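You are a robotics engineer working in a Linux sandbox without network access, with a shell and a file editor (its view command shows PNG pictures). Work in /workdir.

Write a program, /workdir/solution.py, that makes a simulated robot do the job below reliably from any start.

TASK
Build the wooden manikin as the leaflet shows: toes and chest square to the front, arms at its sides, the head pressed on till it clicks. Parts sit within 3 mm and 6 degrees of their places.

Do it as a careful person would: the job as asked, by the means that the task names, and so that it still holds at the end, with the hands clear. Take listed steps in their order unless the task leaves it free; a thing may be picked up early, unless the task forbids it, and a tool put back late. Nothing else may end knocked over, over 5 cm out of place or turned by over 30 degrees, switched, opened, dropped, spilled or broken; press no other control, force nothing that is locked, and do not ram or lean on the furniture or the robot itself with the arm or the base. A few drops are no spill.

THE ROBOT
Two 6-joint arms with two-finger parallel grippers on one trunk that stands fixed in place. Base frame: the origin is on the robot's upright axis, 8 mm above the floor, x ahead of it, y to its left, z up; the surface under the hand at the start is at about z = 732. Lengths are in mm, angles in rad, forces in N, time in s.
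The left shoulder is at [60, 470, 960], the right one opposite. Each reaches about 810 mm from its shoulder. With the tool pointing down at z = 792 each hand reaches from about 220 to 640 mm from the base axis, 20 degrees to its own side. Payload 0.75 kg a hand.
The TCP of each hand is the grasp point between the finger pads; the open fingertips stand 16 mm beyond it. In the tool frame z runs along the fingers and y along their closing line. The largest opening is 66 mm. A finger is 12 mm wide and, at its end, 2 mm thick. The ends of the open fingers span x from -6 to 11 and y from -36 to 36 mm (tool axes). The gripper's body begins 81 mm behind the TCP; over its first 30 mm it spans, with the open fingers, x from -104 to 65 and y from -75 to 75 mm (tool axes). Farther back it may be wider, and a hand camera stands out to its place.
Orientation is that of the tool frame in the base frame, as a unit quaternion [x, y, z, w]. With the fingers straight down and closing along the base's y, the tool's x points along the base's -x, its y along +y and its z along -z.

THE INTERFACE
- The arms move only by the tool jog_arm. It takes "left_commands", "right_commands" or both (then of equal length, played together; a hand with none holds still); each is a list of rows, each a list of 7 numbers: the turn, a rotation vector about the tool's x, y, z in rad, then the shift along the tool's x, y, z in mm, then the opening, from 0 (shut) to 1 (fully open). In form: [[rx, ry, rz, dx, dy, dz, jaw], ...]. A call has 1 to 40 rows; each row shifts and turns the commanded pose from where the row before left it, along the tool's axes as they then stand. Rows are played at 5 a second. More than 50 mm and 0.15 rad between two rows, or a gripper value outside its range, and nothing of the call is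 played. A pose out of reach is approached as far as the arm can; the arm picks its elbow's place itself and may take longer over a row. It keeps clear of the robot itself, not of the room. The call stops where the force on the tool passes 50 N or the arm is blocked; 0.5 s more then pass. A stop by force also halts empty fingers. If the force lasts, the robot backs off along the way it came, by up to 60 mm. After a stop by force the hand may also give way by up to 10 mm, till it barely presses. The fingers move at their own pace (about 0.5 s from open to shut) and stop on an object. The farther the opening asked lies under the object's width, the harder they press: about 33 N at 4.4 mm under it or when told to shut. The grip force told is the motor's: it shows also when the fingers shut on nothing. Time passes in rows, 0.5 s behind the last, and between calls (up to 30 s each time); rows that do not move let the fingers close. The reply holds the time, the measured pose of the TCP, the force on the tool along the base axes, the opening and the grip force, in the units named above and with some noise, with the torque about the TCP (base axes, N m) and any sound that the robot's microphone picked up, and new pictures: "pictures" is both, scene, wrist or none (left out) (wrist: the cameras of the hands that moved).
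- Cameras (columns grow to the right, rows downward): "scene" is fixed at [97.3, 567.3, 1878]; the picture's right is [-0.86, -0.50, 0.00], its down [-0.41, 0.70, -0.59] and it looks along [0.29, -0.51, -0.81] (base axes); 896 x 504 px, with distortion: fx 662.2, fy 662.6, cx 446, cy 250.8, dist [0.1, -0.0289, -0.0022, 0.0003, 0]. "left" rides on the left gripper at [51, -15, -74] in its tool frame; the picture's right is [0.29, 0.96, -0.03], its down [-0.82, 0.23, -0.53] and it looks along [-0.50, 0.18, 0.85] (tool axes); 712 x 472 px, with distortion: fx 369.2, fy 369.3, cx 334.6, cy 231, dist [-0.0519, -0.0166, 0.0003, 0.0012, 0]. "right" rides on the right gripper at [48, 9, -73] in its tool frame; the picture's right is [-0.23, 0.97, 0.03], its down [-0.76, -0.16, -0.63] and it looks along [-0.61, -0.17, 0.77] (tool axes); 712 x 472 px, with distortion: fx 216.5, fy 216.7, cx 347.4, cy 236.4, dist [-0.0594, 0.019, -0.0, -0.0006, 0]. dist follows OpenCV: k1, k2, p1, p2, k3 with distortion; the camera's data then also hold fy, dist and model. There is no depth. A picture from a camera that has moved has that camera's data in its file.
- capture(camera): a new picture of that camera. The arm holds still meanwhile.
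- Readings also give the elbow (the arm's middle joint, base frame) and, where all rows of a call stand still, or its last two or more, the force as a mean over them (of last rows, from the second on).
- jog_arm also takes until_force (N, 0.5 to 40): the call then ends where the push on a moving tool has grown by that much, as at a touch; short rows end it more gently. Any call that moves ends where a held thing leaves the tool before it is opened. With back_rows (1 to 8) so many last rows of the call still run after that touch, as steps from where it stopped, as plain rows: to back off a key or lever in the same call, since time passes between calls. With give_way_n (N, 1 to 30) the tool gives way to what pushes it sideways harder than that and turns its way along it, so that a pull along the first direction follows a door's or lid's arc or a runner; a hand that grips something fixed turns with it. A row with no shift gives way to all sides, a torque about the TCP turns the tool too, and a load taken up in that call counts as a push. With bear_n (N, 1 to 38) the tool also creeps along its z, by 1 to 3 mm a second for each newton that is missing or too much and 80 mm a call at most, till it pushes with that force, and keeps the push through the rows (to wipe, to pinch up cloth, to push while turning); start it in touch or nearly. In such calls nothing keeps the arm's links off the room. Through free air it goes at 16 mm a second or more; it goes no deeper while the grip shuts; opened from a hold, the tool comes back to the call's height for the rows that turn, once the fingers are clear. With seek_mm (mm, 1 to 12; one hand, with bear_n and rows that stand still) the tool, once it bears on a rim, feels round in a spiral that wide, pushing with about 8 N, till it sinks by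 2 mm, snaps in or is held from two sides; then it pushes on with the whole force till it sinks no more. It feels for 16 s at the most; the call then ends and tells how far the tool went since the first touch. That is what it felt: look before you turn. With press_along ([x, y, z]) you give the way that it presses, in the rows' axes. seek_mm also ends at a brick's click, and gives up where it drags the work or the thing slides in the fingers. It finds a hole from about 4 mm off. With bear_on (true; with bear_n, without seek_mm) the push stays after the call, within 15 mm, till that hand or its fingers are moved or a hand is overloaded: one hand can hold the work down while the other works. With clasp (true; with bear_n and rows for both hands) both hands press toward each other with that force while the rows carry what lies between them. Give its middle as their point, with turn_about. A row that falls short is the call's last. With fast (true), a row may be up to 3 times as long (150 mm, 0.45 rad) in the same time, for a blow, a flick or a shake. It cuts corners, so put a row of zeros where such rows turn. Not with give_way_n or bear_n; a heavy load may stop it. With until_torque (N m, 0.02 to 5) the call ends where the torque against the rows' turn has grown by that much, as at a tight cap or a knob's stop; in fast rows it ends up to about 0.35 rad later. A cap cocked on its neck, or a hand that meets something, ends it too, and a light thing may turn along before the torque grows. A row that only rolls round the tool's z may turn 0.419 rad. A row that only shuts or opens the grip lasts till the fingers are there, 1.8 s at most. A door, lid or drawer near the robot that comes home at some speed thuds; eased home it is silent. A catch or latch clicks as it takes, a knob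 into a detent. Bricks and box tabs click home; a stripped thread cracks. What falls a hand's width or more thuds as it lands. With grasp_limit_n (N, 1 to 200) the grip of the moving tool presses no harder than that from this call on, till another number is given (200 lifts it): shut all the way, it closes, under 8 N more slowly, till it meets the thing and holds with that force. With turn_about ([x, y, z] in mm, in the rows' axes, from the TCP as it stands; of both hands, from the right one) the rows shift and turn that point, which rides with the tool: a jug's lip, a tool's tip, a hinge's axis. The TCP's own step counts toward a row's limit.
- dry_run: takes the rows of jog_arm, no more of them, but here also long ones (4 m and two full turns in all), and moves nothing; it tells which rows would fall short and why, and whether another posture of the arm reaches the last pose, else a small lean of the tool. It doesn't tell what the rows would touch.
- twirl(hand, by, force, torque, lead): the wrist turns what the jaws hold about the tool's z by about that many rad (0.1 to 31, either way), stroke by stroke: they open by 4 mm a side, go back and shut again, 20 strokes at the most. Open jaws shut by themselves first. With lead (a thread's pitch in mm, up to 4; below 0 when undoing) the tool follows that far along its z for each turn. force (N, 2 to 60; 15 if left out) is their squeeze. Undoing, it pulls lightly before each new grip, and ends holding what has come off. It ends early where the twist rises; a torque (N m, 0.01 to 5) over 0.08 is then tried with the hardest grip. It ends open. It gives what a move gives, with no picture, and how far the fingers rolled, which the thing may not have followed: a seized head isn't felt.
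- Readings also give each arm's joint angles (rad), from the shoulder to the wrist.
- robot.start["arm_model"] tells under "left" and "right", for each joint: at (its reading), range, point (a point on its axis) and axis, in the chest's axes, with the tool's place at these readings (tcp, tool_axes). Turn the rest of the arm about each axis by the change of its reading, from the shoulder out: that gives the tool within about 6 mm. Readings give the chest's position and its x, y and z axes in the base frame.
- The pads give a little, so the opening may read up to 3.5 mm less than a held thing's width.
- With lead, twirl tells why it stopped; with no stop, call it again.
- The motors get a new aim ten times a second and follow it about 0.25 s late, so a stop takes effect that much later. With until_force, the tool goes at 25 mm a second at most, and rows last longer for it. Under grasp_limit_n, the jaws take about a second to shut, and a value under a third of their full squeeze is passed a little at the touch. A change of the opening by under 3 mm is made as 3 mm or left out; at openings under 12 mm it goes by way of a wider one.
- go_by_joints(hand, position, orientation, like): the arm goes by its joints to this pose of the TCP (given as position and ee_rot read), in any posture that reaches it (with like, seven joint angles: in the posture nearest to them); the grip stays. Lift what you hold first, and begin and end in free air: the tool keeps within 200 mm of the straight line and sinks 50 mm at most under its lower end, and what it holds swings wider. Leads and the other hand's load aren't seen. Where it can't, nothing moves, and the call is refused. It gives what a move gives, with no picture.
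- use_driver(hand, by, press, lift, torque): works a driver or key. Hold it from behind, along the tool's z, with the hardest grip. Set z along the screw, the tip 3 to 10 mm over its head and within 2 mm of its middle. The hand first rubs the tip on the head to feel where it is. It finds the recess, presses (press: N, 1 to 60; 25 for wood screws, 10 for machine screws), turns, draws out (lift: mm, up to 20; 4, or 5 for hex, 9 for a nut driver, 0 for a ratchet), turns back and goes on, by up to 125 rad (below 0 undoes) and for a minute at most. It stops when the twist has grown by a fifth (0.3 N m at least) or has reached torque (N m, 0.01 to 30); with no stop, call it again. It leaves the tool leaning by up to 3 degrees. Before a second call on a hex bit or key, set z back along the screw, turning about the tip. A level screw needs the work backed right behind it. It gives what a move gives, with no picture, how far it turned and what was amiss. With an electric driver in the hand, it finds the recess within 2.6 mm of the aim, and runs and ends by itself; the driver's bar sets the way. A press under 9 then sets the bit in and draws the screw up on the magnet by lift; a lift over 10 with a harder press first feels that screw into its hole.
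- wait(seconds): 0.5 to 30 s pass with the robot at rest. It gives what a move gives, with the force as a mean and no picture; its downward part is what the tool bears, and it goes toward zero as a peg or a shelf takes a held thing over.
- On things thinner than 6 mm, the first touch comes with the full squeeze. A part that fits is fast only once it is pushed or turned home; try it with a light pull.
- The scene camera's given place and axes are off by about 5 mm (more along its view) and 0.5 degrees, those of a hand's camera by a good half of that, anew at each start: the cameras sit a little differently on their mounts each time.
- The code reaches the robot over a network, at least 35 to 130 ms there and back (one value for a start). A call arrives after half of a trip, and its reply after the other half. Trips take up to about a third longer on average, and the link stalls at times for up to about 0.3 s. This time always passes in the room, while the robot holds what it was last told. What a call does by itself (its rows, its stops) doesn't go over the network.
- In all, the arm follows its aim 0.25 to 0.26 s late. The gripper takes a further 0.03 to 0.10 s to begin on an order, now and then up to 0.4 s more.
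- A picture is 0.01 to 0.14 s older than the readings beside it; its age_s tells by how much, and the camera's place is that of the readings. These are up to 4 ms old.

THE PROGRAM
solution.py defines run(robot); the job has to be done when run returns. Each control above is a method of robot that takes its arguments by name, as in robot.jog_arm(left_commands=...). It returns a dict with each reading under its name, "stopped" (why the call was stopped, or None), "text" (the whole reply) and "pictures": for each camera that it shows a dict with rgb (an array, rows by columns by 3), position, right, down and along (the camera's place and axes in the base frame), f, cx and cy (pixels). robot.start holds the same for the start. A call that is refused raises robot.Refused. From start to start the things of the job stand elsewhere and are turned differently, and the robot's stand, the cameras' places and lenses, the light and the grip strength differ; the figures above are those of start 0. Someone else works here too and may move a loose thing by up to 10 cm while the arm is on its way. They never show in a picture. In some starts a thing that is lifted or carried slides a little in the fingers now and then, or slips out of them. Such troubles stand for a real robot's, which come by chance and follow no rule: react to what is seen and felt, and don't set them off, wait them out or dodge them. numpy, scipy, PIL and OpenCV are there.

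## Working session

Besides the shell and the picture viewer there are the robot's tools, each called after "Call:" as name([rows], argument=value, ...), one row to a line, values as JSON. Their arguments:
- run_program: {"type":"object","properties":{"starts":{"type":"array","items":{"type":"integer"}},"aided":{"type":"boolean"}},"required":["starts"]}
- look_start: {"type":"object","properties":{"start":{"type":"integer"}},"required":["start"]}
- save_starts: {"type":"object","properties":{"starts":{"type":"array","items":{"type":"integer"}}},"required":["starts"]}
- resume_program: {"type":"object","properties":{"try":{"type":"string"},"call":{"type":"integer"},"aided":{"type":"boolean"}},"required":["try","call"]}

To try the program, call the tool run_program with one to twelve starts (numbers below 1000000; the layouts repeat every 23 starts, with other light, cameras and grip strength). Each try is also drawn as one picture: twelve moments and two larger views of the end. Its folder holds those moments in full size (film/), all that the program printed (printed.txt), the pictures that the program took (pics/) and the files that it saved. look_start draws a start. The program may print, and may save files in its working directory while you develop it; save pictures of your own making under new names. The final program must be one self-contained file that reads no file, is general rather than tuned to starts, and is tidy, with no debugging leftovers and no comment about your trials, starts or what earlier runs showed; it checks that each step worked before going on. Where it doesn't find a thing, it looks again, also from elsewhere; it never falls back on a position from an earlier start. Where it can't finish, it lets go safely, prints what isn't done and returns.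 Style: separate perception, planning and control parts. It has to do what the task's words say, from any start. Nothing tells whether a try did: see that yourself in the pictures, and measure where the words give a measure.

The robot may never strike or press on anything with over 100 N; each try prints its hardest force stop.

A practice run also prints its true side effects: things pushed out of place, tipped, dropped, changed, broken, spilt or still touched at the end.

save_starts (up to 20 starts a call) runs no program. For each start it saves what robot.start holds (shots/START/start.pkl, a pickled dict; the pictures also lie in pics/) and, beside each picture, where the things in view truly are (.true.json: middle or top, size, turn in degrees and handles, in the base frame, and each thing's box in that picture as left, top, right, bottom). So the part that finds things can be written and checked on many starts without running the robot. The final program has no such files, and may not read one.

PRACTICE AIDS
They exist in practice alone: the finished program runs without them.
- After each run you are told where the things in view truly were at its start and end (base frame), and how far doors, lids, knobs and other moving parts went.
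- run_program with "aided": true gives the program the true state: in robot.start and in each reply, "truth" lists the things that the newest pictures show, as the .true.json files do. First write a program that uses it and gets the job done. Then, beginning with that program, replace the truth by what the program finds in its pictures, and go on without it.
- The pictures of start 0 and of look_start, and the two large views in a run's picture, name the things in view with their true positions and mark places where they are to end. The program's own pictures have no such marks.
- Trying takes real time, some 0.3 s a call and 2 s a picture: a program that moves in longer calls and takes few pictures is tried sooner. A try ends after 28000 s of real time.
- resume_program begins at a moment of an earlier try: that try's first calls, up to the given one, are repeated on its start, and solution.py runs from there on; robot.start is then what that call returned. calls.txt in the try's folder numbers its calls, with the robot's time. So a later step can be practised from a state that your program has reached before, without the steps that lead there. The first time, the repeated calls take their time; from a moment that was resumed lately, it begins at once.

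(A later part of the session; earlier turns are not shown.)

```bash
cd /workdir && cat src/34_finding.py src/40_planning.py
```

```text
# ======================================================================================
# Perception: finding the things
# ======================================================================================

WORK_X, WORK_Y, WORK_Z = (180.0, 800.0), (-520.0, 360.0), (700.0, 800.0)


def map_points(step, height=0.0, x=WORK_X, y=WORK_Y):
    return np.stack(np.meshgrid(np.arange(*x, step), np.arange(*y, step), [height], indexing="ij"), axis=-1)[:, :, 0]


def quantile(stack, share, least=3):
    """A quantile over the first axis that skips NaN; it is NaN where too few values are left."""
    stack = np.sort(stack, axis=0)
    count = np.isfinite(stack).sum(axis=0)
    value = np.take_along_axis(stack, np.round(share * np.maximum(count - 1, 0)).astype(int)[None], axis=0)[0]
    return np.where(count >= least, value, np.nan)


def best_views(views, point, count):
    """The views that show a point largest, from directions that differ."""
    left = [view for view in views if view.shows(view.project(point), 25) and not hidden(view.eye, point[None], view.hands)[0]]
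    chosen = []

    def merit(view):
        apart = min([angle_between(view.eye - point, other.eye - point) for other in chosen], default=1.0)
        return min(apart, 0.5) * view.f / length(view.eye - point)

    while left and len(chosen) < count:
        chosen.append(max(left, key=merit))
        left.remove(chosen[-1])
    return chosen


def tones(rgb):
    """Brightness, warmth and pinkness, as logarithms."""
    red, green, blue = np.moveaxis(np.log(rgb.astype(np.float32) + 8), -1, 0)
    return np.stack([(red + green + blue) / 3, red - blue, red + blue - 2 * green], axis=-1)


class Survey:
    """Views of the work area from all sides, with their colours matched to one another."""

    def __init__(self, views):
        self.views = views
        self.clear = {view: self.clear_of_robot(view) for view in views}
        self.casts = dict.fromkeys(views, 0.0)
        stack = self.tones_at(map_points(8.0, np.mean(WORK_Z)), views)
        gaps = (stack - quantile(stack, 0.5)).reshape(len(views), -1, 3)
        self.casts = dict(zip(views, np.nan_to_num(quantile(gaps.swapaxes(0, 1), 0.5))))

    @staticmethod
    def clear_of_robot(view):
        robot = cv2.morphologyEx((view.rgb.max(axis=2) < 45).astype(np.uint8), cv2.MORPH_OPEN, np.ones((9, 9)))
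        for finger in fingers(round(view.width)):
            pixels = view.project(apply(view.tool, coarse_skin(finger)))
            cv2.fillConvexPoly(robot, cv2.convexHull(pixels[length(pixels) < 1500].astype(np.int32)), 1)
        return 1 - cv2.dilate(robot, np.ones((7, 7)))

    def gather(self, view, image, points):
        """What an image made from a view holds at a grid of points; NaN where the view can't tell."""
        pixels = view.project(points.astype(np.float32))
        values = sample(image, pixels).astype(np.float32)
        values[~view.shows(pixels) | (sample(self.clear[view], pixels) == 0)] = np.nan
        return values

    def tones_at(self, points, views):
        return np.array([tones(self.gather(view, cv2.blur(view.rgb, (3, 3)), points)) - self.casts[view] for view in views])

    def top_view(self, points):
        return quantile(self.tones_at(points, self.views), 0.5)


def find_board(survey):
    """The board is a warm rectangle on the grey table, sharpest at its true height."""
    def rectangle(height, yaws, scales):
        warmth = np.nan_to_num(survey.top_view(map_points(4.0, height))[..., 1])
        warmth = np.clip(warmth, *np.quantile(warmth, [0.3, 0.95])).astype(np.float32)
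        found = []
        for yaw in yaws:
            points = apply(shift([np.mean(WORK_X), np.mean(WORK_Y), height]) @ spin(yaw),
                           map_points(4.0, 0, (-520, 520), (-400, 400)))
            upright = sample(warmth, (points[..., 1::-1] - [WORK_Y[0], WORK_X[0]]) / 4)
            for scale in scales:
                size = 2 * np.round(np.array(BOARD[1::-1]) * scale / 4 - 0.5).astype(int) + 1
                inner, whole, outer = (cv2.boxFilter(upright, -1, tuple(size + grow), normalize=False) for grow in (-4, 0, 4))
                contrast = (whole - inner) / (size.sum() - 4) - (outer - whole) / (size.sum() + 4)
                contrast = contrast[60:-60, 35:-35]
                found.append((contrast.max(), yaw, scale, points[60:-60, 35:-35].reshape(-1, 3)[contrast.argmax()]))
        return max(found, key=lambda entry: entry[0])

    scales = np.arange(0.88, 1.13, 0.016)
    _, yaw, _, _ = rectangle(np.mean(WORK_Z), np.arange(-np.pi, 0, 2 * DEG), scales[::3])
    _, yaw, scale, top = max((rectangle(height, yaw + np.arange(-2, 3) * DEG, scales) for height in np.arange(*WORK_Z, 7.0)),
                             key=lambda entry: entry[0])
    ways = [Thing("board", scale, shift(top - UP * BOARD[2] * scale) @ spin(yaw + turn)) for turn in (0, np.pi)]
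    for board in ways:
        fit({board: doubt(0.005, 0.01, 3, 4, 0.015)}, survey.views, reaches=(10.0, 2.9))
    board = max(ways, key=lambda one: one.support)
    if board.support < 0.35:
        raise Trouble("the board is not seen")
    return board


def find_plinth(survey, board):
    """The plinth is a disc of darker, redder wood; its white label marks the front."""
    scale = board.scale
    points = map_points(3.0, board.at(0, 0, 20)[2, 3])
    wood = np.nanmedian(survey.top_view(apply(board.at(0, 0, BOARD[2]), map_points(8.0, 0, (-200, 200), (-100, 100)))), axis=(0, 1))
    gap = np.nan_to_num(survey.top_view(points) - wood)
    odd = (np.clip(length(gap * [1, 2, 3]) / 0.3, 0, 1) * (gap[..., 1] > -0.12)).astype(np.float32)
    radii = length(map_points(3.0, 0, (-84, 85), (-84, 85))) / (62 * scale)
    inside, ring = (radii > 0.7) & (radii < 0.97), (radii > 1.03) & (radii < 1.2)
    top = points.reshape(-1, 3)[cv2.filter2D(odd, -1, inside / inside.sum() - ring / ring.sum()).argmax()]
    views = best_views(survey.views, top, 16)
    disc = Thing("disc", scale, shift(top - 14 * scale * UP))
    fit({disc: doubt(0.08, 0, 3, 4)}, views, reaches=(10.0, 5.0, 2.5))
    turns = full_turn(120)
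    patch = map_points(3.0, HEIGHT["plinth"], (-19.5, 20), (-46.5, -36)).reshape(-1, 3) * scale
    whiteness = np.nan_to_num(survey.top_view(apply(disc.pose @ spin(turns), patch)) @ [1, -1, 0]).mean(axis=1)
    plinth = Thing("plinth", scale, disc.pose @ spin(turns[whiteness.argmax()]))
    fit({plinth: doubt(0.02, 0.05, 1, 1)}, views)
    if plinth.support < 0.35:
        raise Trouble("the plinth is not seen")
    return plinth


def over_board(board, points, margin=0.0):
    return np.all(np.abs(apply(inverse(board.pose), points)[..., :2]) < np.multiply(BOARD[:2], board.scale) + margin, axis=-1)


def over_plinth(plinth, points, margin=0.0):
    return length((points - plinth.middle)[..., :2]) < 62 * plinth.scale + margin


def on_ground(board, plinth, points):
    """The places on the table, the board or the plinth that lie straight under or over points."""
    height = np.select([over_plinth(plinth, points), over_board(board, points)],
                       [plinth.at(0, 0, HEIGHT["plinth"])[2, 3], board.at(0, 0, BOARD[2])[2, 3]], board.pose[2, 3])
    return np.concatenate([points[..., :2], height[..., None]], axis=-1)


def woodiness(survey, board, plinth, points):
    """For a grid of points, from 0 to 1: do nearly all views show a part's pale wood there?"""
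    samples = on_ground(board, plinth, apply(board.pose, map_points(8.0, 0, (-310, 310), (-190, 190))))
    regions = [~over_board(board, samples, 10) & ~over_plinth(plinth, samples, 10),
               over_board(board, samples, -10) & ~over_plinth(plinth, samples, 10), over_plinth(plinth, samples, -10)]
    seen = survey.tones_at(samples, survey.views).transpose(1, 2, 0, 3)
    grounds = np.array([quantile(seen[region], 0.5, 30) for region in regions]).swapaxes(0, 1)
    votes = []
    for view, (table, wood, dark) in zip(survey.views, np.where(np.isnan(grounds), quantile(grounds, 0.5, 1), grounds)):
        tone = survey.tones_at(points, [view])[0]
        behind = view.eye + (points - view.eye) * (plinth.middle[2] - 8 - view.eye[2]) / (points[..., 2:] - view.eye[2])
        warm = 1.5 * (tone[..., 1] - table[1]) / (wood[1] - table[1]) - 0.3
        unlike_board = length(np.maximum((tone - wood - [0.2, 0, 0]) / [0.15, 0.12, -0.1], 0)) - 0.2
        unlike_plinth = (tone - dark) @ [4, 0, -6] - 1
        unlike = np.select([over_plinth(plinth, behind, 8), over_board(board, behind, 8)], [unlike_plinth, unlike_board], 1)
        votes.append(np.clip(np.minimum(warm, unlike), 0, 1).astype(np.float32))
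    return np.nan_to_num(quantile(np.array(votes), 0.25))


def guess_parts(survey, board, plinth, names):
    """Places and attitudes in which the named parts would fill the space that looks like wood."""
    step = 2.5
    columns = on_ground(board, plinth, map_points(step))
    occupied = np.maximum(*(woodiness(survey, board, plinth, columns + UP * z) for z in (6, 16))) > 0.4
    occupied &= over_board(board, columns, 130)
    near = ndimage.binary_dilation(occupied, iterations=3)
    space = np.zeros((*near.shape, 34), np.float32)
    origin = np.array([WORK_X[0], WORK_Y[0], board.pose[2, 3]])
    cells = columns[near][:, None] * [1, 1, 0] + np.outer(origin[2] + step * np.arange(33), UP)
    space[near, :-1] = woodiness(survey, board, plinth, cells) * (cells[..., 2] > columns[near][:, 2:] - 1)
    guesses, chance = [], np.random.default_rng(0)
    for name in names:
        shape = kit_shape(name, board.scale)
        inside, around = shape.filling, shape.layer(3.0, 12.0, 4.0)
        weight = 8 * len(around) / len(inside)
        probes = np.concatenate([chance.choice(inside, 150), chance.choice(around, 400)])
        for rest in resting_poses(name, board.scale):
            poses = spin(full_turn(1 if name in ROUND_PARTS and abs(rest[2, 2]) > 0.99 else 24)) @ rest
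            overlap = np.zeros((len(poses), *near.shape))
            for row, pose in zip(overlap, poses):
                offsets = apply(pose, probes)
                values = space.take(np.round((columns[occupied] - origin) / step).astype(int) @ space.strides // 4
                                    + np.round(offsets / step).astype(int)[:, None] @ space.strides // 4, mode="clip")
                row[occupied] = values[:150].mean(axis=0) / (1 + weight * (values * (offsets[:, 2:] > 3))[150:].mean(axis=0))
            best = overlap.max(axis=0)
            for i, j in np.argwhere((best == ndimage.maximum_filter(best, 11)) & (best > 0.25)):
                guesses.append(Thing(name, board.scale, shift(columns[i, j]) @ poses[overlap[:, i, j].argmax()], best[i, j]))
    return sorted(guesses, key=lambda guess: -guess.support)


def resting_doubt(part, board):
    """A part that reaches over the board's edge may lean; one that lies may have rolled."""
    corners = over_board(board, apply(part.pose, part.shape.corners))
    if abs(part.pose[2, 2]) > 0.98:
        return doubt(0.03, 0.2, 2.5, 1.0)
    return doubt(0.2, 0.2, 2.5, 1.2 if corners.all() or not corners.any() else 3.5)


def count_of(name, things):
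    return sum(thing.name == name for thing in things)


def overlapping(one, other):
    return length(one.middle - other.middle) < 130 and any(
        np.mean(b.shape.distance(apply(inverse(b.pose) @ a.pose, a.shape.filling)) < 0) > 0.1 for a, b in ((one, other), (other, one)))


def find_parts(survey, board, plinth, names, known):
    """Finds as many as it can of the named parts, apart from the things that are known already.

    Where an outline fits only poorly, it tries again from turned and shifted guesses.
    """
    seeds = guess_parts(survey, board, plinth, sorted(set(names)))
    places, fullness = np.array([seed.middle for seed in seeds]), np.array([seed.support for seed in seeds])
    seeds = [seed for seed in seeds if seed.support > max(0.35, 0.62 * fullness[length(places - seed.middle) < 30].max())]
    if "arm" in names:
        seeds += [Thing("arm", board.scale, board.at(*post, POST_SEAT) @ spin(turn) @ pose_of(about(1, 3 * DEG)), 0.7)
                  for post in POSTS for turn in full_turn(12)]
    merit, found, chance = {}, [], np.random.default_rng(0)
    for attempt in range(4):
        sure = [part for part in found if part.support > 0.55]
        guesses = [seed for seed in seeds if count_of(seed.name, sure) < names.count(seed.name)
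                   and not any(overlapping(seed, thing) for thing in sure + known)]
        if attempt and guesses:
            odds = np.array([seed.support for seed in guesses]) ** 4
            guesses = chance.choice(guesses, 60, p=odds / odds.sum())
        for seed in guesses:
            guess = replace(seed)
            guess.adjust(doubt(0, np.pi, 6, 0) * chance.uniform(-1, 1, 7) * (attempt > 0))
            fit({guess: resting_doubt(guess, board)}, best_views(survey.views, guess.middle, 8), [board, plinth])
            merit[guess] = guess.support + 0.15 * seed.support
        found = []
        for guess in sorted(merit, key=merit.get, reverse=True):
            if (guess.support > 0.4 and count_of(guess.name, found) < names.count(guess.name)
                    and not any(overlapping(guess, thing) for thing in found + known)):
                found.append(guess)
    for part in found:
        fit({part: resting_doubt(part, board)}, best_views(survey.views, part.middle, 14), [board, plinth, *found, *known], (2.5,))
    return found


def find_leaflet(marks, board):
    """Points on the leaflet: the slanting plane beside the board that holds the most landmarks."""
    table = board.pose[2, 3]
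    marks = marks[~over_board(board, marks, 10) & over_board(board, marks, 350) & (marks[:, 2] > table + 10)]
    if len(marks) < 20:
        return np.zeros((0, 3))
    a, b, c = np.random.default_rng(0).choice(marks, (3, 500))
    normals = unit(np.cross(b - a, c - a))
    close = np.abs(marks @ normals.T - np.sum(normals * a, axis=1)) < 5
    sheet = marks[close[:, np.argmax(close.sum(axis=0) * (length(normals[:, :2]) > 0.5))]]
    middle = sheet.mean(axis=0)
    normal = np.linalg.svd(sheet - middle, full_matrices=False)[2][2]
    across = unit(np.cross(UP, normal))
    frame = pose_of(np.array([across, np.cross(normal, across), normal]).T, middle)
    flat = apply(inverse(frame), sheet)
    (left, low, _), (right, high, _) = flat.min(axis=0), flat.max(axis=0)
    points = apply(frame, map_points(8.0, 0, (left - 45, right + 50), (low - 60, high + 50)).reshape(-1, 3))
    return points[points[:, 2] > table]


class Scene:
    """What is known to be where."""
    LOW_CLUTTER = 65.0      # beside and behind the board, things of this height may stand unseen

    def __init__(self, board, plinth, loose, leaflet):
        self.board, self.plinth, self.loose, self.built = board, plinth, loose, {}
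        rim = loop([(x * BOARD[0], y * BOARD[1], BOARD[2]) for x, y in ((1, 1), (-1, 1), (-1, -1), (1, -1))], 125)[:, 0]
        pins = KIT["board"][1:] + [solid for places, low, high in ((PEGS, 10, 21), (POSTS, POST_SEAT, POST_SEAT + 16))
                                   for place in places for solid in pin(low, high, *place)]
        fittings = np.concatenate([rim] + [solid.skin(3.0) for solid in pins])
        self.fixed = np.concatenate([leaflet, apply(board.pose, fittings * board.scale)])
        around = apply(board.pose, map_points(12.0, self.LOW_CLUTTER, (-450, 450), (-110, 250)).reshape(-1, 3))
        self.unseen = around[~over_board(board, around, 10)]

    @property
    def figure(self):
        return [self.plinth, *self.built.values()]

    @property
    def things(self):
        return [self.board, *self.figure, *self.loose]

    def floor(self, points):
        return self.board.pose[2, 3] + over_board(self.board, points, 2) * BOARD[2] * self.board.scale

    def obstacles(self, without=None):
        skins = {thing: apply(thing.pose, thing.shape.skin) for thing in self.things[1:]}
        apart = cKDTree(np.concatenate(list(skins.values()))[:, :2]).query(self.unseen[:, :2])[0]
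        return np.concatenate([self.fixed, self.unseen[apart > 45]] + [skins[one] for one in skins if one is not without])

    def shift_figure(self, pose):
        move = pose @ inverse(self.plinth.pose)
        for thing in self.figure:
            thing.pose = move @ thing.pose


# ======================================================================================
# Planning: free space and views
# ======================================================================================

class Room:
    """What an arm has to keep clear of: points on things, the surface below and the trunk."""
    PLENTY, TRUNK_FRONT = 30.0, 120.0

    def __init__(self, points, floor):
        self.points, self.floor, self.tree = points, floor, cKDTree(points)

    def gaps(self, solids, poses, least=-np.inf):
        """The smallest gap of solids at each of some poses; the search ends once one is under least."""
        poses = poses.reshape(-1, 4, 4)
        gaps = np.full(len(poses), self.PLENTY)
        for solid in solids:
            if solid not in LINK:
                corners = apply(poses, solid.corners)
                gaps = np.minimum(gaps, np.minimum(corners[..., 2] - self.floor(corners), corners[..., 0] - self.TRUNK_FRONT).min(axis=1))
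            if np.any(gaps < least):
                break
            middles = cKDTree(apply(poses, solid.middle[None])[:, 0])
            pairs = middles.sparse_distance_matrix(self.tree, solid.radius + max(gaps.max(), 0), output_type="ndarray")
            for index in np.unique(pairs["i"]):
                near = self.points[pairs["j"][pairs["i"] == index]]
                gaps[index] = min(gaps[index], solid.distance((near - poses[index, :3, 3]) @ poses[index, :3, :3]).min())
        return gaps

    def arm_gaps(self, arm, path, front, least=-np.inf):
        """The gaps of an arm, with the given solids in front of its hand, along a joint path."""
        upper, fore, tool = arm.chain.frames(path)
        gaps = self.gaps(front + hand_back(arm.mount), tool, least)
        if np.any(gaps < least):
            return gaps
        return np.minimum.reduce([gaps, self.gaps(LINK, upper, least), self.gaps(LINK, fore, least)])

    def is_free(self, arm, path, margin):
        return arm.chain.within_limits(path, 0.0).all() and np.all(self.arm_gaps(arm, path, arm.front, margin) >= margin)


def arm_points(arm):
    upper, fore, tool = arm.chain.frames(arm.q)
    return np.concatenate([apply(pose, coarse_skin(solid))
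                           for pose, solids in ((upper, LINK), (fore, LINK), (tool, arm.front + hand_back(arm.mount)))
                           for solid in solids])


def joint_path(waypoints):
    """Joint values about 30 mm apart, straight in joint space from one waypoint to the next."""
    return np.concatenate([np.linspace(a, b, 2 + int(np.abs(b - a) @ [700, 700, 500, 200, 250, 110] / 30))[1:]
                           for a, b in itertools.pairwise(waypoints)])


def find_route(arm, goal, room):
    """A joint path from where the arm is to the goal, going over or round what is in the way."""
    ends = np.array([arm.q, goal])
    tight, places = room.arm_gaps(arm, ends, arm.front) - 2, arm.chain.pose(ends)[:, :3, 3]
    chance = np.random.default_rng(0)
    for attempt in range(150):
        lift = 0.1 * (attempt % 7)
        vias = ends + lift * np.array([0, -1, 0.4 * (attempt // 7 % 3), 0, 0, 0])
        vias += chance.normal(0, 0.5 * lift, vias.shape) * (attempt >= 21)
        vias[:, 4] = np.maximum(vias[:, 4], ends[:, 4].clip(max=0.25))
        path = joint_path([arm.q, *vias[:2 * (lift > 0)], goal])
        away = length(arm.chain.pose(path)[:, None, :3, 3] - places)
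        if room.is_free(arm, path, (tight + 0.2 * np.maximum(away - 40, 0)).min(axis=1).clip(max=25 - 0.1 * attempt)):
            return path
    raise Trouble(f"the {arm.side} arm finds no free way")


def rest_posture(arm):
    return arm.chain.solve_read(shift(arm.chain.shoulder + [270, 0, 120]) @ pointing(0, 1.4, 0))


def strain(arm, q):
    """How awkward postures are; infinite for those that the arm can't take."""
    chain = arm.chain
    cost = (0.4 * q[..., 3] ** 2 + 4 * np.maximum(0.7 - q[..., 4], 0) + 3 * np.maximum(chain.crank + 0.7 - q[..., 2], 0)
            + 4 * np.maximum(0.3 - np.minimum(q - chain.low, chain.high - q), 0).sum(axis=-1))
    return np.where(chain.within_limits(q) & (np.abs(q[..., 3]) < 2.2), cost, np.inf)


def shortest_tour(start, postures):
    tour, left = [start], list(postures)
    while left:
        tour.append(left.pop(int(np.argmin(np.abs(left - tour[-1]) @ [2, 2, 2, 1, 1, 1]))))
    return tour[1:]


def survey_postures(arm, targets, room, chance):
    """One posture for each target that looks at it from well above, all as unlike as can be."""
    chosen, count = [], 400
    for target in targets:
        azimuth = np.arctan2(*(target - arm.chain.shoulder)[1::-1]) + chance.uniform(-1.5, 1.5, count)
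        poses = (shift(target) @ pointing(azimuth, chance.uniform(0.6, 1.6, count), chance.uniform(-3, 3, count))
                 @ shift(np.outer(chance.uniform(220, 380, count), [0.2, 0, -1])))
        q = arm.chain.solve(poses[(poses[:, 0, 3] > 180) & (np.abs(poses[:, 1, 3]) < 480)])
        q = q[strain(arm, q) < 3]
        if chosen:
            q = q[np.argsort(-length((q[:, None] - chosen) * [3, 2, 2, 1, 2, 0.5]).min(axis=1))]
        chosen += itertools.islice((one for one in q if room.is_free(arm, one, 29)), 1)
    return shortest_tour(arm.q, chosen)


def view_postures(arm, probes, covers, earlier, room):
    """Postures, best first, that show some points from near by and from a new side."""
    target = probes.mean(axis=0)
    azimuth, pitch, roll, distance = combinations_of(full_turn(24), np.arange(0.0, 1.5, 0.2), full_turn(6), [55, 85, 125, 180])
    poses = shift(target) @ pointing(azimuth, pitch, roll) @ shift(np.outer(distance, [0.3, 0, -1]))
    q, eyes = arm.chain.solve(poses), (poses @ arm.mount)[:, :3, 3]
    rays = unit(eyes - target)
    merit = np.mean([~hidden(probe, eyes, covers) for probe in probes], axis=0) ** 2 * (rays[:, 2] > -0.1)
    merit *= (0.15 + np.min([length(np.cross(rays, unit(view.eye - target))) for view in earlier] + [length(rays[:, :2])], axis=0))
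    merit /= length(eyes - target) * (1 + 0.1 * strain(arm, q) + 0.03 * np.nansum(np.abs(q - arm.q), axis=1))
    return (q[index] for index in np.argsort(-merit) if merit[index] > 0 and room.is_free(arm, q[index], 22))
```

```bash
cd /workdir && cat src/42_grips.py src/50_control.py src/dev_common.py src/e11.py tmp/dev.py tmp/h7.py
```

```text
# ======================================================================================
# Planning: grips and seats
# ======================================================================================

PICK_OPENING, RELEASE_OPENING = 16.0, 9.0     # how much wider than a part the fingers go
APPROACH, LIFT, HOVER = 45.0, 35.0, 20.0

# Where each thing may be pinched: the point, its width there, the headings from which the hand
# may come, and how much less this pinch is liked.
ALONG_X, ALONG_Y, ALL_ROUND = full_turn(2), full_turn(2) + np.pi / 2, full_turn(24)
PINCHES = {
    "plinth": [((0, 0, z), 26.9, ALONG_Y, 0) for z in (70, 130)],
    "shin": [((0, 0, 40), 16.4, ALL_ROUND, 0)],
    "thigh": [((0, 0, 46), 21.2, ALL_ROUND, 0)],
    "hip": [((0, 0, 10), 29.8, ALONG_X, 0), ((0, 0, 10), 47.7, ALONG_Y, 1.5), ((0, 0, 55), 3.6, full_turn(12), 8)],
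    "waist": [((0, 0, 8), 21.5, ALL_ROUND, 0)],
    "chest": [((0, 0, 38), 28.0, ALONG_X, 0)],
    "arm": [((12.6, 0, -7), 12.2, np.arange(150, 211, 15) * DEG, 0),
            ((0, 0, 7.25), 14.7, np.add.outer(ALONG_X, [-0.15, 0, 0.15]).ravel(), 0.5)],
    "head": [((0, 0, 30), 25.6, ALL_ROUND, 0)],
}


@dataclass(frozen=True)
class Step:
    """A step of the leaflet: the part, and the figure's side (+1 or -1) where there are two."""
    name: str
    side: int = 0


HIP, CHEST, HEAD = Step("hip"), Step("chest"), Step("head")
STEPS = [Step("shin", 1), Step("shin", -1), Step("thigh", 1), Step("thigh", -1), HIP, Step("waist"), CHEST,
         Step("arm", 1), Step("arm", -1), HEAD]


@dataclass
class Seat:
    """The poses in which a part may end, and the thing whose pin rises so far above them."""
    poses: np.ndarray
    rise: float = 0.0
    owner: Thing = None

    def nearest(self, part):
        """The allowed pose that asks the least turn of the part."""
        turns = np.array([heading(inverse(pose) @ part.pose) for pose in self.poses])
        best = np.abs(turns).argmin()
        return self.poses[best] @ spin(turns[best] * (part.name in ROUND_PARTS and self.owner is not None))


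def seat_for(scene, step):
    stack = np.cumsum([HEIGHT[name] for name in ("plinth", "shin", "thigh")]), np.cumsum([HEIGHT[name] for name in ("hip", "waist", "chest")])
    if step.name in ("shin", "thigh", "hip"):
        owner, x, z, top = scene.plinth, step.side * LEG_SPREAD, stack[0][("shin", "thigh", "hip").index(step.name)], ROD_TOP
    elif step.name == "arm":
        owner, z, top = scene.built[CHEST], SHOULDER_SEAT, SHOULDER_TOP
        x = step.side * SHOULDER_SPREAD * np.sign(owner.pose[:3, 0] @ scene.plinth.pose[:3, 0])
    else:
        owner, x, z, top = scene.built[HIP], 0, stack[1][("waist", "chest", "head").index(step.name)], SPINE_TOP
    square = owner.at(x, 0, z) @ spin(heading(inverse(owner.pose) @ scene.plinth.pose))
    turns = {"shin": [0], "arm": [np.arccos(step.side)], "hip": ALONG_X, "chest": ALONG_X}.get(step.name, ALL_ROUND)
    return Seat(square @ spin(turns), (top - z) * owner.scale, owner)


@functools.lru_cache(maxsize=None)
def grips(name, scale):
    """The ways to hold a thing: tool poses in its frame, widths and costs."""
    shape, found = kit_shape(name, scale), []
    for point, width, headings, cost in PINCHES[name]:
        for azimuth, pitch, roll, depth in itertools.product(headings, np.arange(0, 91, 10) * DEG, ALONG_X, (5, 11)):
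            hold = shift(np.multiply(point, scale)) @ pointing(azimuth, pitch, roll) @ shift([-4, 0, -depth])
            skin = apply(inverse(hold), shape.skin)
            if (min(solid.distance(skin).min() for solid in fingers(round(width * scale))) > -1.2
                    and min(solid.distance(skin).min() for solid in PALM) > 6):
                found.append((hold, width * scale, cost + 0.15 * (depth - 5)))
    return [np.array(column) for column in zip(*found)]


@dataclass
class Transfer:
    """A way to bring a thing to its seat; the poses are those of the tool."""
    cost: float
    arm: "Arm"
    pick: np.ndarray
    place: np.ndarray
    width: float


class Station:
    """Rates tool poses that the hand comes to along its fingers and leaves upwards, or the reverse."""

    def __init__(self, arm, room, rise, opening):
        self.arm, self.room, self.opening, self.known = arm, room, opening, {}
        self.lifts = shift(np.linspace(0 * rise, rise, 2 + int(length(rise) / 30)))

    def paths(self, poses):
        poses = poses[..., None, :, :]
        return self.arm.chain.solve(np.concatenate([poses @ shift(np.outer([1, 0.6, 0.3], -UP * APPROACH)), self.lifts @ poses], axis=-3))

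    def strain(self, poses):
        paths = self.paths(poses)
        return np.where(np.abs(np.diff(paths, axis=-2)).max(axis=(-2, -1)) < 0.4, strain(self.arm, paths).max(axis=-1), np.inf)

    def tightness(self, pose, width):
        key = (*pose[:3, :3].round(2).ravel(), *pose[:3, 3].round(), width)
            gap = self.room.arm_gaps(self.arm, self.paths(pose), fingers(round(min(width + self.opening, FULL_OPENING))), 1).min()
            self.known[key] = np.inf if gap < 1 else 12 / (1 + min(gap, 12))


def plan_transfer(part, seat, rooms):
    """The best way for one of the arms, each given with its room, to bring a thing to a seat."""
    holds, widths, costs = grips(part.name, part.scale)
    pose = part.pose @ spin(np.arctan2(part.pose[2, 1], part.pose[2, 0]) * (part.name in ROUND_PARTS))
    picks, places, best = pose @ holds, seat.poses @ holds[:, None], None
    for arm, room in rooms.items():
        source = Station(arm, room, UP * LIFT, PICK_OPENING)
        target = Station(arm, room, seat.poses[0, :3, 2] * (seat.rise + HOVER) if seat.owner else UP * HOVER, RELEASE_OPENING)
        bounds = (costs + 0.6 * source.strain(picks))[:, None].repeat(len(seat.poses), axis=1)
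        for row in np.flatnonzero(np.isfinite(bounds[:, 0])):
            bounds[row] += target.strain(places[row])
        for grip, way in zip(*np.unravel_index(np.argsort(bounds, axis=None), bounds.shape)):
            cost = bounds[grip, way]
            if not cost + 1.85 < (best.cost if best else np.inf):
                break
            cost += target.tightness(places[grip, way], widths[grip])
            if cost < np.inf:
                cost += source.tightness(picks[grip], widths[grip])
            if cost < (best.cost if best else np.inf):
                best = Transfer(cost, arm, picks[grip], places[grip, way], widths[grip])
    return best


def plinth_seat(scene):
    """A spot near the plinth where it stands level and well inside the board's edge."""
    board, plinth = scene.board, scene.plinth
    spots = map_points(2.0, 0, (-46, 47), (-46, 47)).reshape(-1, 3)
    spots = spots[length(spots) < 44] + [*plinth.pose[:2, 3], board.at(0, 0, BOARD[2])[2, 3]]
    inside = (np.multiply(BOARD[:2], board.scale) - np.abs(apply(inverse(board.pose), spots)[:, :2])).min(axis=1)
    obstacles = scene.obstacles(without=plinth)
    obstacles = obstacles[np.abs(obstacles[:, 2] - spots[0, 2] - 20) < 17]
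    gap = cKDTree(obstacles[:, :2]).query(spots[:, :2])[0] - 62 * plinth.scale
    cost = 30 / inside.clip(0.1, 25) + 15 / gap.clip(0.1, 25) + 0.005 * length(spots - plinth.pose[:3, 3])
    return Seat((shift(spots[cost.argmin()]) @ spin(heading(plinth.pose)))[None])


# ======================================================================================
# Control
# ======================================================================================

class Arm:
    """Moves one arm in joint space and makes up for the sag and friction of its joints."""
    ROW_SHIFT, ROW_TURN, ROWS = 46.0, 0.14, 40

    def __init__(self, rig, side):
        self.rig, self.side = rig, side
        start = rig.robot.start
        self.chain = Chain(start["arm_model"][side], np.array(start["chest position"], float))
        self.take_reading(start)
        self.jaw = float(np.clip(self.width / FULL_OPENING, 0, 1))
        self.way = np.ones(6)       # the direction in which each joint last moved
        self.command = None         # the commanded pose, when known
        self.aim = None             # its joint values
        self.mount = inverse(self.pose) @ View(start["pictures"][side], side).told
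        self.load = []              # solids of the held part, in the tool's frame

    def take_reading(self, reply):
        """Merges the coarse joint angles with the finer reading of the tool's pose."""
        side = self.side
        q = self.chain.from_reading(reply[f"{side}_joint angles"])
        read = pose_of(Rotation.from_quat(reply[f"{side}_ee_rot"]).as_matrix(), reply[f"{side}_position"])
        weight = 1 / np.repeat([7e-4, 0.1], 3)
        rows = np.vstack([weight[:, None] * self.chain.jacobian(q), np.eye(6) / 6e-4])
        gap = np.r_[weight * twist_between(self.chain.read_pose(q), read), np.zeros(6)]
        self.q = q + np.linalg.lstsq(rows, gap, rcond=None)[0]
        self.width = reply[f"{side}_grip_width"]
        self.force = np.array(reply.get(f"{side}_mean force", reply[f"{side}_ft_force"]), float)

    @property
    def pose(self):
        return self.chain.pose(self.q)

    @property
    def front(self):
        """The fingers and what they hold, in the tool's frame."""
        return fingers(round(self.width)) + self.load

    def lead(self, q, way):
        """How far the command has to be ahead of joints that move in the given directions."""
        load = 6.4 * np.sin(q[1] + self.chain.crank) + 3.4 * np.sin(q[1] + q[2])
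        sag = np.array([0, 2.3 + 3.25 * load, 6.5, 0.5, 1.5, 0])
        friction = np.array([2.4, 7.2 + 1.85 * abs(load), 7.5, 3.5, 4.0, 3.0])
        return (way * friction - sag) * 1e-3

    def anchor(self, q):
        """Goes to q by the robot's own joint move, after which the commanded pose is known."""
        self.way = np.where(np.abs(q - self.q) > 0.01, np.sign(q - self.q), 0)
        aim = q + self.lead(q, self.way)
        pose = self.chain.read_pose(aim)
        self.aim = None
        self.rig.call("go_by_joints", hand=self.side, position=pose[:3, 3].tolist(),
                      orientation=Rotation.from_matrix(pose[:3, :3]).as_quat().tolist(),
                      like=self.chain.to_reading(aim))
        self.aim, self.command = aim, pose

    def send(self, aims, **options):
        """Plays joint commands as rows, rounded as the robot rounds them."""
        rows = []
        for aim in aims:
            twist = twist_between(self.command, self.chain.read_pose(aim))
            count = 1 + int(max(length(twist[3:]) / self.ROW_SHIFT, length(twist[:3]) / self.ROW_TURN))
            for pose in self.chain.read_pose(np.linspace(self.aim, aim, count + 1)[1:]):
                step = inverse(self.command) @ pose
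                turn, move = rotation_vector(step[:3, :3]).round(4), step[:3, 3].round(1)
                rows.append([*turn.tolist(), *move.tolist(), self.jaw])
                self.command = self.command @ pose_of(rotation(turn), move)
            self.aim = aim
        for first in range(0, len(rows), self.ROWS):
            reply = self.rig.call("jog_arm", **{f"{self.side}_commands": rows[first:first + self.ROWS]}, **options)
            if reply["stopped"]:
                self.aim, self.command, self.way = self.q.copy(), self.chain.read_pose(self.q), np.zeros(6)
                raise Trouble(f"the {self.side} arm {reply['stopped']}")

    def follow(self, path, take_up=False):
        """Leads the joints through the given values.

        With take_up, joints that turn back first get a row of their own to overcome friction.
        """
        aims, last = [], self.q
        stray = self.aim - self.q - self.lead(self.q, self.way)
        for q in path:
            way = np.where(np.abs(q - last) > 1e-6, np.sign(q - last), self.way)
            stray = stray * np.exp(-np.abs(q - last).max() / 0.02)
            stray = np.where(way == self.way, stray, 0.0)
            if take_up and np.any(way[1:3] != self.way[1:3]):
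                aims.append(last + self.lead(last, 0.8 * way) + stray)
            aims.append(q + self.lead(q, way) + stray)
            self.way, last = way, q
        self.send(aims)

    def travel(self, waypoints):
        """Moves through free air, straight in joint space from one waypoint to the next.

        Rows of tool poses cannot steer a straight wrist, so such stretches go by the joints.
        """
        path = np.concatenate([joint_line(a, b)[1:] for a, b in zip([self.q, *waypoints], waypoints)])
        for straight, stretch in itertools.groupby(path, lambda q: abs(q[4]) < 0.17):
            stretch = list(stretch)
            if straight:
                for q in stretch[:-1][5::6] + stretch[-1:]:
                    self.anchor(q)
            else:
                self.follow(stretch + stretch[-1:])
        if np.abs(self.q - path[-1]).max() > 0.06:
            self.anchor(path[-1])

    def slide(self, goal, step=3.0):
        """Moves the tool along a straight line."""
        path = [self.q]
        for pose in straight_line(self.pose, goal, step):
            path.append(self.chain.solve_near(pose, path[-1]))
        path = np.array(path)
        if not self.chain.within_limits(path, 0.0).all() or np.abs(np.diff(path, axis=0)).max() > 0.5:
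            raise Trouble(f"the {self.side} arm cannot follow a straight line there")
        idle = np.abs(path - self.q).max(axis=0) < 8e-4
        path[:, idle] = self.q[idle]
        self.follow(path[1:], take_up=True)

    def miss(self, goal, point, axis):
        """How far a point of the tool is from its goal: across the axis, along it, and the turn."""
        gap = apply(goal, point) - apply(self.pose, point)
        along = gap @ axis
        return length(gap - along * axis), abs(along), length(twist_between(self.pose, goal)[:3])

    def settle(self, goal, point=(0, 0, 0), axis=UP, within=(0.5, 1.0, 0.012), tries=10):
        """Creeps to a pose in small steps, sparing joints that would have to turn back."""
        point = np.asarray(point, float)
        weight = np.zeros((6, 6))
        weight[:3, :3] = np.eye(3) / within[2]
        weight[3:, 3:] = np.eye(3) / within[0] + np.outer(axis, axis) * (1 / within[1] - 1 / within[0])
        for _ in range(tries):
            if np.all(np.less(self.miss(goal, point, axis), within)):
                return True
            here = apply(self.pose, point)
            gap = weight @ np.r_[twist_between(self.pose, goal)[:3], apply(goal, point) - here]
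            self.follow([self.q + self.best_step(weight @ self.chain.jacobian(self.q + self.chain.offsets, point), gap)])
        return np.all(np.less(self.miss(goal, point, axis), within))

    def best_step(self, effect, gap):
        """The joint step that leaves the least error, counting how roughly each joint answers."""
        onward, back = np.full(6, 5e-4), np.array([1.2, 4.0, 3.0, 1.5, 1.5, 1.5]) * 1e-3
        best = (np.inf, None)
        for moving in itertools.product((False, True), repeat=6):
            moving = np.array(moving)
            if moving.any():
                step = np.zeros(6)
                step[moving] = np.linalg.lstsq(effect[:, moving], gap, rcond=None)[0]
                rough = moving * (np.where(step * self.way > 0, onward, back) + 0.05 * np.abs(step))
                cost = np.sum((gap - effect @ step) ** 2) + np.sum((effect * rough) ** 2)
                best = min(best, (cost, step), key=lambda entry: entry[0])
        return best[1]

    def set_jaw(self, width, force=200):
        self.jaw = float(np.clip(width / FULL_OPENING, 0, 1))
        self.send([self.aim, self.aim], grasp_limit_n=force)


class Rig:
    """The robot: both arms, the cameras and the microphone."""

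    def __init__(self, robot):
        self.robot = robot
        self.arms = {side: Arm(self, side) for side in SIDES}
        self.heard = ""

    def call(self, name, **arguments):
        try:
            reply = getattr(self.robot, name)(**arguments)
        except self.robot.Refused as refusal:
            raise Trouble(f"{name} was refused: {refusal}") from refusal
        if "left_position" in reply:
            for arm in self.arms.values():
                arm.take_reading(reply)
        return reply

    def other(self, arm):
        return self.arms[SIDES[1 - SIDES.index(arm.side)]]

    def look(self, arm):
        self.call("wait", seconds=0.5)
        view = View(self.call("capture", camera=arm.side)["pictures"][arm.side], arm.side, arm.q, arm.width)
        view.place_on(arm.chain, arm.mount)
        return view


import pickle, time
np.set_printoptions(precision=2,suppress=True,linewidth=170)
def toolpose(p,az,pit,roll=0): return pose_of(about(2,az)@about(1,np.pi/2+pit)@about(2,roll),p)
def parkq(arm): return arm.chain.solve(toolpose([330,arm.chain.shoulder[1],1080],0,1.4),1)
def dev_survey(rig,n=18):
    rng=np.random.default_rng(0);views=[]
    for arm in rig.arms.values(): arm.anchor(parkq(arm))
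    for h,arm in rig.arms.items():
        mount=inverse(pose_of(Rotation.from_quat(rig.robot.start[h+'_ee_rot']).as_matrix(),rig.robot.start[h+'_position']))@View(rig.robot.start['pictures'][h],h).told
        Q=[]
        while len(Q)<n:
            p=np.array([rng.uniform(220,520),rng.uniform(-380,230),rng.uniform(980,1080)])
            d=p-arm.chain.shoulder;az=np.arctan2(d[1],d[0])+rng.uniform(-1.2,1.2)
            M=toolpose(p,az,np.radians(rng.uniform(55,105)),rng.uniform(-.6,.6));q=arm.chain.solve(M,1)
            C=M@mount;v=unit(np.array([550,-80,760])-C[:3,3])
            if arm.chain.within_limits(q) and q[4]>.3 and q[2]>.6 and v@C[:3,2]>0.8: Q.append(q)
        while Q:
            q=Q.pop(int(np.argmin([np.abs(q-arm.q).sum() for q in Q])))
            arm.travel([q]);views.append(rig.look(arm))
        arm.travel([parkq(arm)])
    m,L=calibrate(views,{h:a.chain for h,a in rig.arms.items()})
    for h in SIDES: rig.arms[h].mount=m[h]
    return views,L
def dump(name,obj):
    def conv(o):
        if isinstance(o,(list,tuple)): return [conv(a) for a in o]
        if isinstance(o,dict): return {k:conv(v) for k,v in o.items()}
        if isinstance(o,(View,Chain)): return {'__c':type(o).__name__,**{k:v for k,v in o.__dict__.items() if isinstance(o,Chain) or k in('rgb','side','q','width','f','focal','centre','dist','told','pose','tool')}}
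        return o
    pickle.dump(conv(obj),open(name,'wb'))
def lookq(arm,eye,at,rolls=np.linspace(-np.pi,np.pi,36),good=None):
    a=unit(np.array(at,float)-eye);dn=unit(np.cross(a,np.cross([0.01,0,-1],a)))
    C=pose_of(np.array([np.cross(dn,a),dn,a]).T,eye)@spin(np.array(rolls))@inverse(arm.mount)
    Q=np.concatenate([arm.chain.solve(C,b) for b in(1,-1)]);Q=Q[arm.chain.within_limits(Q)]
    Q=Q[np.abs(Q[:,4])>.25]
    if good is not None: Q=Q[good(Q)]
    if not len(Q): return None
    return Q[np.argmin(np.abs(Q[:,3])+.3*np.abs(Q[:,5]))]
def go(rig,arm,q,pts,floor):
    arm.travel(find_route(arm,q,Room(np.r_[pts,arm_points(rig.other(arm))],floor)));ERR.append(length((arm.pose-arm.chain.pose(q))[:3,3]))
def run(robot):
    try: run2(robot)
    except Trouble as e: print(e)
def run2(robot):
    rig=Rig(robot);views=[];chance=np.random.default_rng(0);t0=time.time()
    wall=block((680,700),(-500,400),(900,1030)).skin(20)
    for arm in rig.arms.values(): arm.anchor(rest_posture(arm))
    for arm in rig.arms.values():
        T=np.array(combinations_of([370,490,610],np.linspace(-330,170,6),[750])).T
        for q in survey_postures(arm,T,Room(np.r_[wall,arm_points(rig.other(arm))],925),chance):
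            go(rig,arm,q,wall,925);views.append(rig.look(arm))
        go(rig,arm,rest_posture(arm),wall,925)
    m,L=calibrate(views,{h:a.chain for h,a in rig.arms.items()})
    for h in SIDES: rig.arms[h].mount=m[h]
    dump('survey.pkl',(views,L,{h:(a.chain,a.mount) for h,a in rig.arms.items()}));print(len(views),round(time.time()-t0),round(time.process_time()))
    print(np.percentile(ERR,[50,90,100]))
ERR=[]
import os;os.environ["OPENBLAS_NUM_THREADS"]="1"
import sys,pickle,time,glob,os; sys.path.insert(0,'/workdir/tmp')
from lib import *
import lib
from plot import plot,mont
np.set_printoptions(precision=2,suppress=True,linewidth=170)
def load(name):
    def conv(o):
        if isinstance(o,list): return [conv(a) for a in o]
        if isinstance(o,dict):
            if '__c' in o:
                v=object.__new__(getattr(lib,o['__c']));v.__dict__.update({k:conv(a) for k,a in o.items()})
                if o['__c']=='Chain' and 'foot' not in o: v.foot=np.eye(4)
                if o['__c']=='View': v.other_hand=[(P,fingers(round(w))+PALM,1.5) for P,w in o.get('oh',[])]
                return v
            return {k:conv(v) for k,v in o.items()}
        return o
    return conv(pickle.load(open(name,'rb')))
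def ortho(view,origin,ex,ey,xr,yr,k=4,grid=10,gain=None):
    """picture of the plane through origin spanned by ex (right), ey (up)"""
    X,Y=np.meshgrid(np.arange(xr[0],xr[1],1/k),np.arange(yr[1],yr[0],-1/k))
    px=view.project(origin+X[...,None]*ex+Y[...,None]*ey).astype(np.float32)
    im=cv2.remap(view.rgb[...,::-1].copy(),px[...,0],px[...,1],cv2.INTER_CUBIC)
    if gain: im=(255*(im/255.)**gain).astype(np.uint8)
    if grid:
        o=im.copy()
        for x in np.arange(np.ceil(xr[0]/grid),xr[1]/grid)*grid:
            cv2.line(o,(int((x-xr[0])*k),0),(int((x-xr[0])*k),9999),(255,255,0) if x else (0,0,255))
            if x%(2*grid)==0: cv2.putText(im,f'{x:g}',(int((x-xr[0])*k)+1,10),0,.33,(255,0,0))
        for y in np.arange(np.ceil(yr[0]/grid),yr[1]/grid)*grid:
            cv2.line(o,(0,int((yr[1]-y)*k)),(9999,int((yr[1]-y)*k)),(255,255,0) if y else (0,0,255))
            if y%(2*grid)==0: cv2.putText(im,f'{y:g}',(1,int((yr[1]-y)*k)-1),0,.33,(255,0,0))
        im=cv2.addWeighted(im,.75,o,.25,0)
    return im
def facing(v,c,half=(35,35),k=4,grid=10,up=UP,gain=None):
    a=unit(c-v.eye);ex=unit(np.cross(a,up));return ortho(v,c,ex,np.cross(ex,a),(-half[0],half[0]),(-half[1],half[1]),k,grid,gain)
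def label(im,t): cv2.putText(im,str(t),(2,im.shape[0]-4),0,.4,(0,0,255));return im

def overlay(v,ths,c=None,half=(35,35),k=5,up=UP,gain=None,hide=True):
    c=ths[0].middle if c is None else c
    a=unit(c-v.eye);ex=unit(np.cross(a,up));ey=np.cross(ex,a)
    im=ortho(v,c,ex,ey,(-half[0],half[0]),(-half[1],half[1]),k,0,gain)
    for t in ths:
        p,o=t.shape.outline(apply(inverse(t.pose),v.eye));p=apply(t.pose,p)
        h=hidden(v.eye,p+.7*unit(v.eye-p),v.hands+[(u.pose,u.shape.solids,0) for u in ths if u is not t]) if hide else np.zeros(len(p),bool)
        r=p-v.eye;p=v.eye+r*((c-v.eye)@a/(r@a))[:,None]-c
        for x,y,hh in zip((p@ex+half[0])*k,(half[1]-p@ey)*k,h):
            if not hh and 0<=y<im.shape[0]-1 and 0<=x<im.shape[1]-1: im[int(y):int(y)+2,int(x):int(x)+2]=(255,0,0)
    return im
SURVEYS={0:'020_start0',2:'022_start2',13:'022_start13',14:'022_start14',15:'022_start15',16:'022_start16',20:'022_start20',133:'021_start133',137:'021_start137'}
def survey(s): return load(f'/workdir/runs/{SURVEYS[s]}/survey.pkl')
def true_things(s,b):
    from truth import things
    TT=things(s%23);T=[t for t in TT if 'board' in t['name']][0];B=b.pose@inverse(shift(np.array(T['centre'])-UP*T['size'][2]/2)@spin(T['yaw']*DEG))
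    return [(t['name'].replace('manikin ','').split()[0],apply(B,np.array(t['centre'])),t['yaw'],t['tilt']) for t in TT if 'centre' in t and 'yaw' in t]
def boxc(t): c=t.shape.corners;return apply(t.pose,(c.min(0)+c.max(0))/2)
cv2.setNumThreads(1)
from dev import *
from truth import things
class FArm:
    def __init__(s,side,chain,mount): s.side,s.chain,s.mount=side,chain,mount;s.q=rest_posture(s);s.front=fingers(66)
def plan_all(s,sc,arms,verbose=True):
    def rooms(part): return {a:Room(np.r_[sc.obstacles(part),arm_points(arms[1-i])],sc.floor) for i,a in enumerate(arms)}
    def show(n,t,t0):
        print('  ',n,None if t is None else f'{t.arm.side[0]} {t.cost:.1f} w{t.width:.0f} pick {np.arcsin(-t.pick[2,2])/DEG:.0f} place {np.arcsin(-t.place[2,2])/DEG:.0f} cam{"v" if t.place[2,0]<0 else "^"} q{t.arm.chain.solve(t.place).round(1)}',round(time.time()-t0,1))
    t0=time.time();st=plinth_seat(sc);print(s,'plinth',(inverse(sc.board.pose)@st.poses[0])[:3,3]/sc.board.scale,round(length(st.poses[0,:3,3]-sc.plinth.pose[:3,3])))
    show('plinth',plan_transfer(sc.plinth,st,rooms(sc.plinth)),t0);sc.plinth.pose=st.poses[0]
    for step in STEPS:
        t0=time.time();st=seat_for(sc,step);o=[(plan_transfer(p,st,rooms(p)),p) for p in sc.loose if p.name==step.name]
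        t,p=min(o,key=lambda e:e[0].cost if e[0] else 999)
        if verbose or t is None or t.cost>7: show(step.name,t,t0)
        p.pose=t.place@inverse(t.pick)@p.pose if t else st.poses[0];sc.loose.remove(p);sc.built[step]=p
if __name__=='__main__':
  for s in [int(a) for a in sys.argv[1:]] or SURVEYS:
    V,L,A=survey(s);b,p=pickle.load(open(f'board{s}.pkl','rb'));F=pickle.load(open(f'parts{s}.pkl','rb'))
    plan_all(s,Scene(b,p,F,find_leaflet(L,b)),[FArm(h,*A[h]) for h in SIDES],s==0)
```

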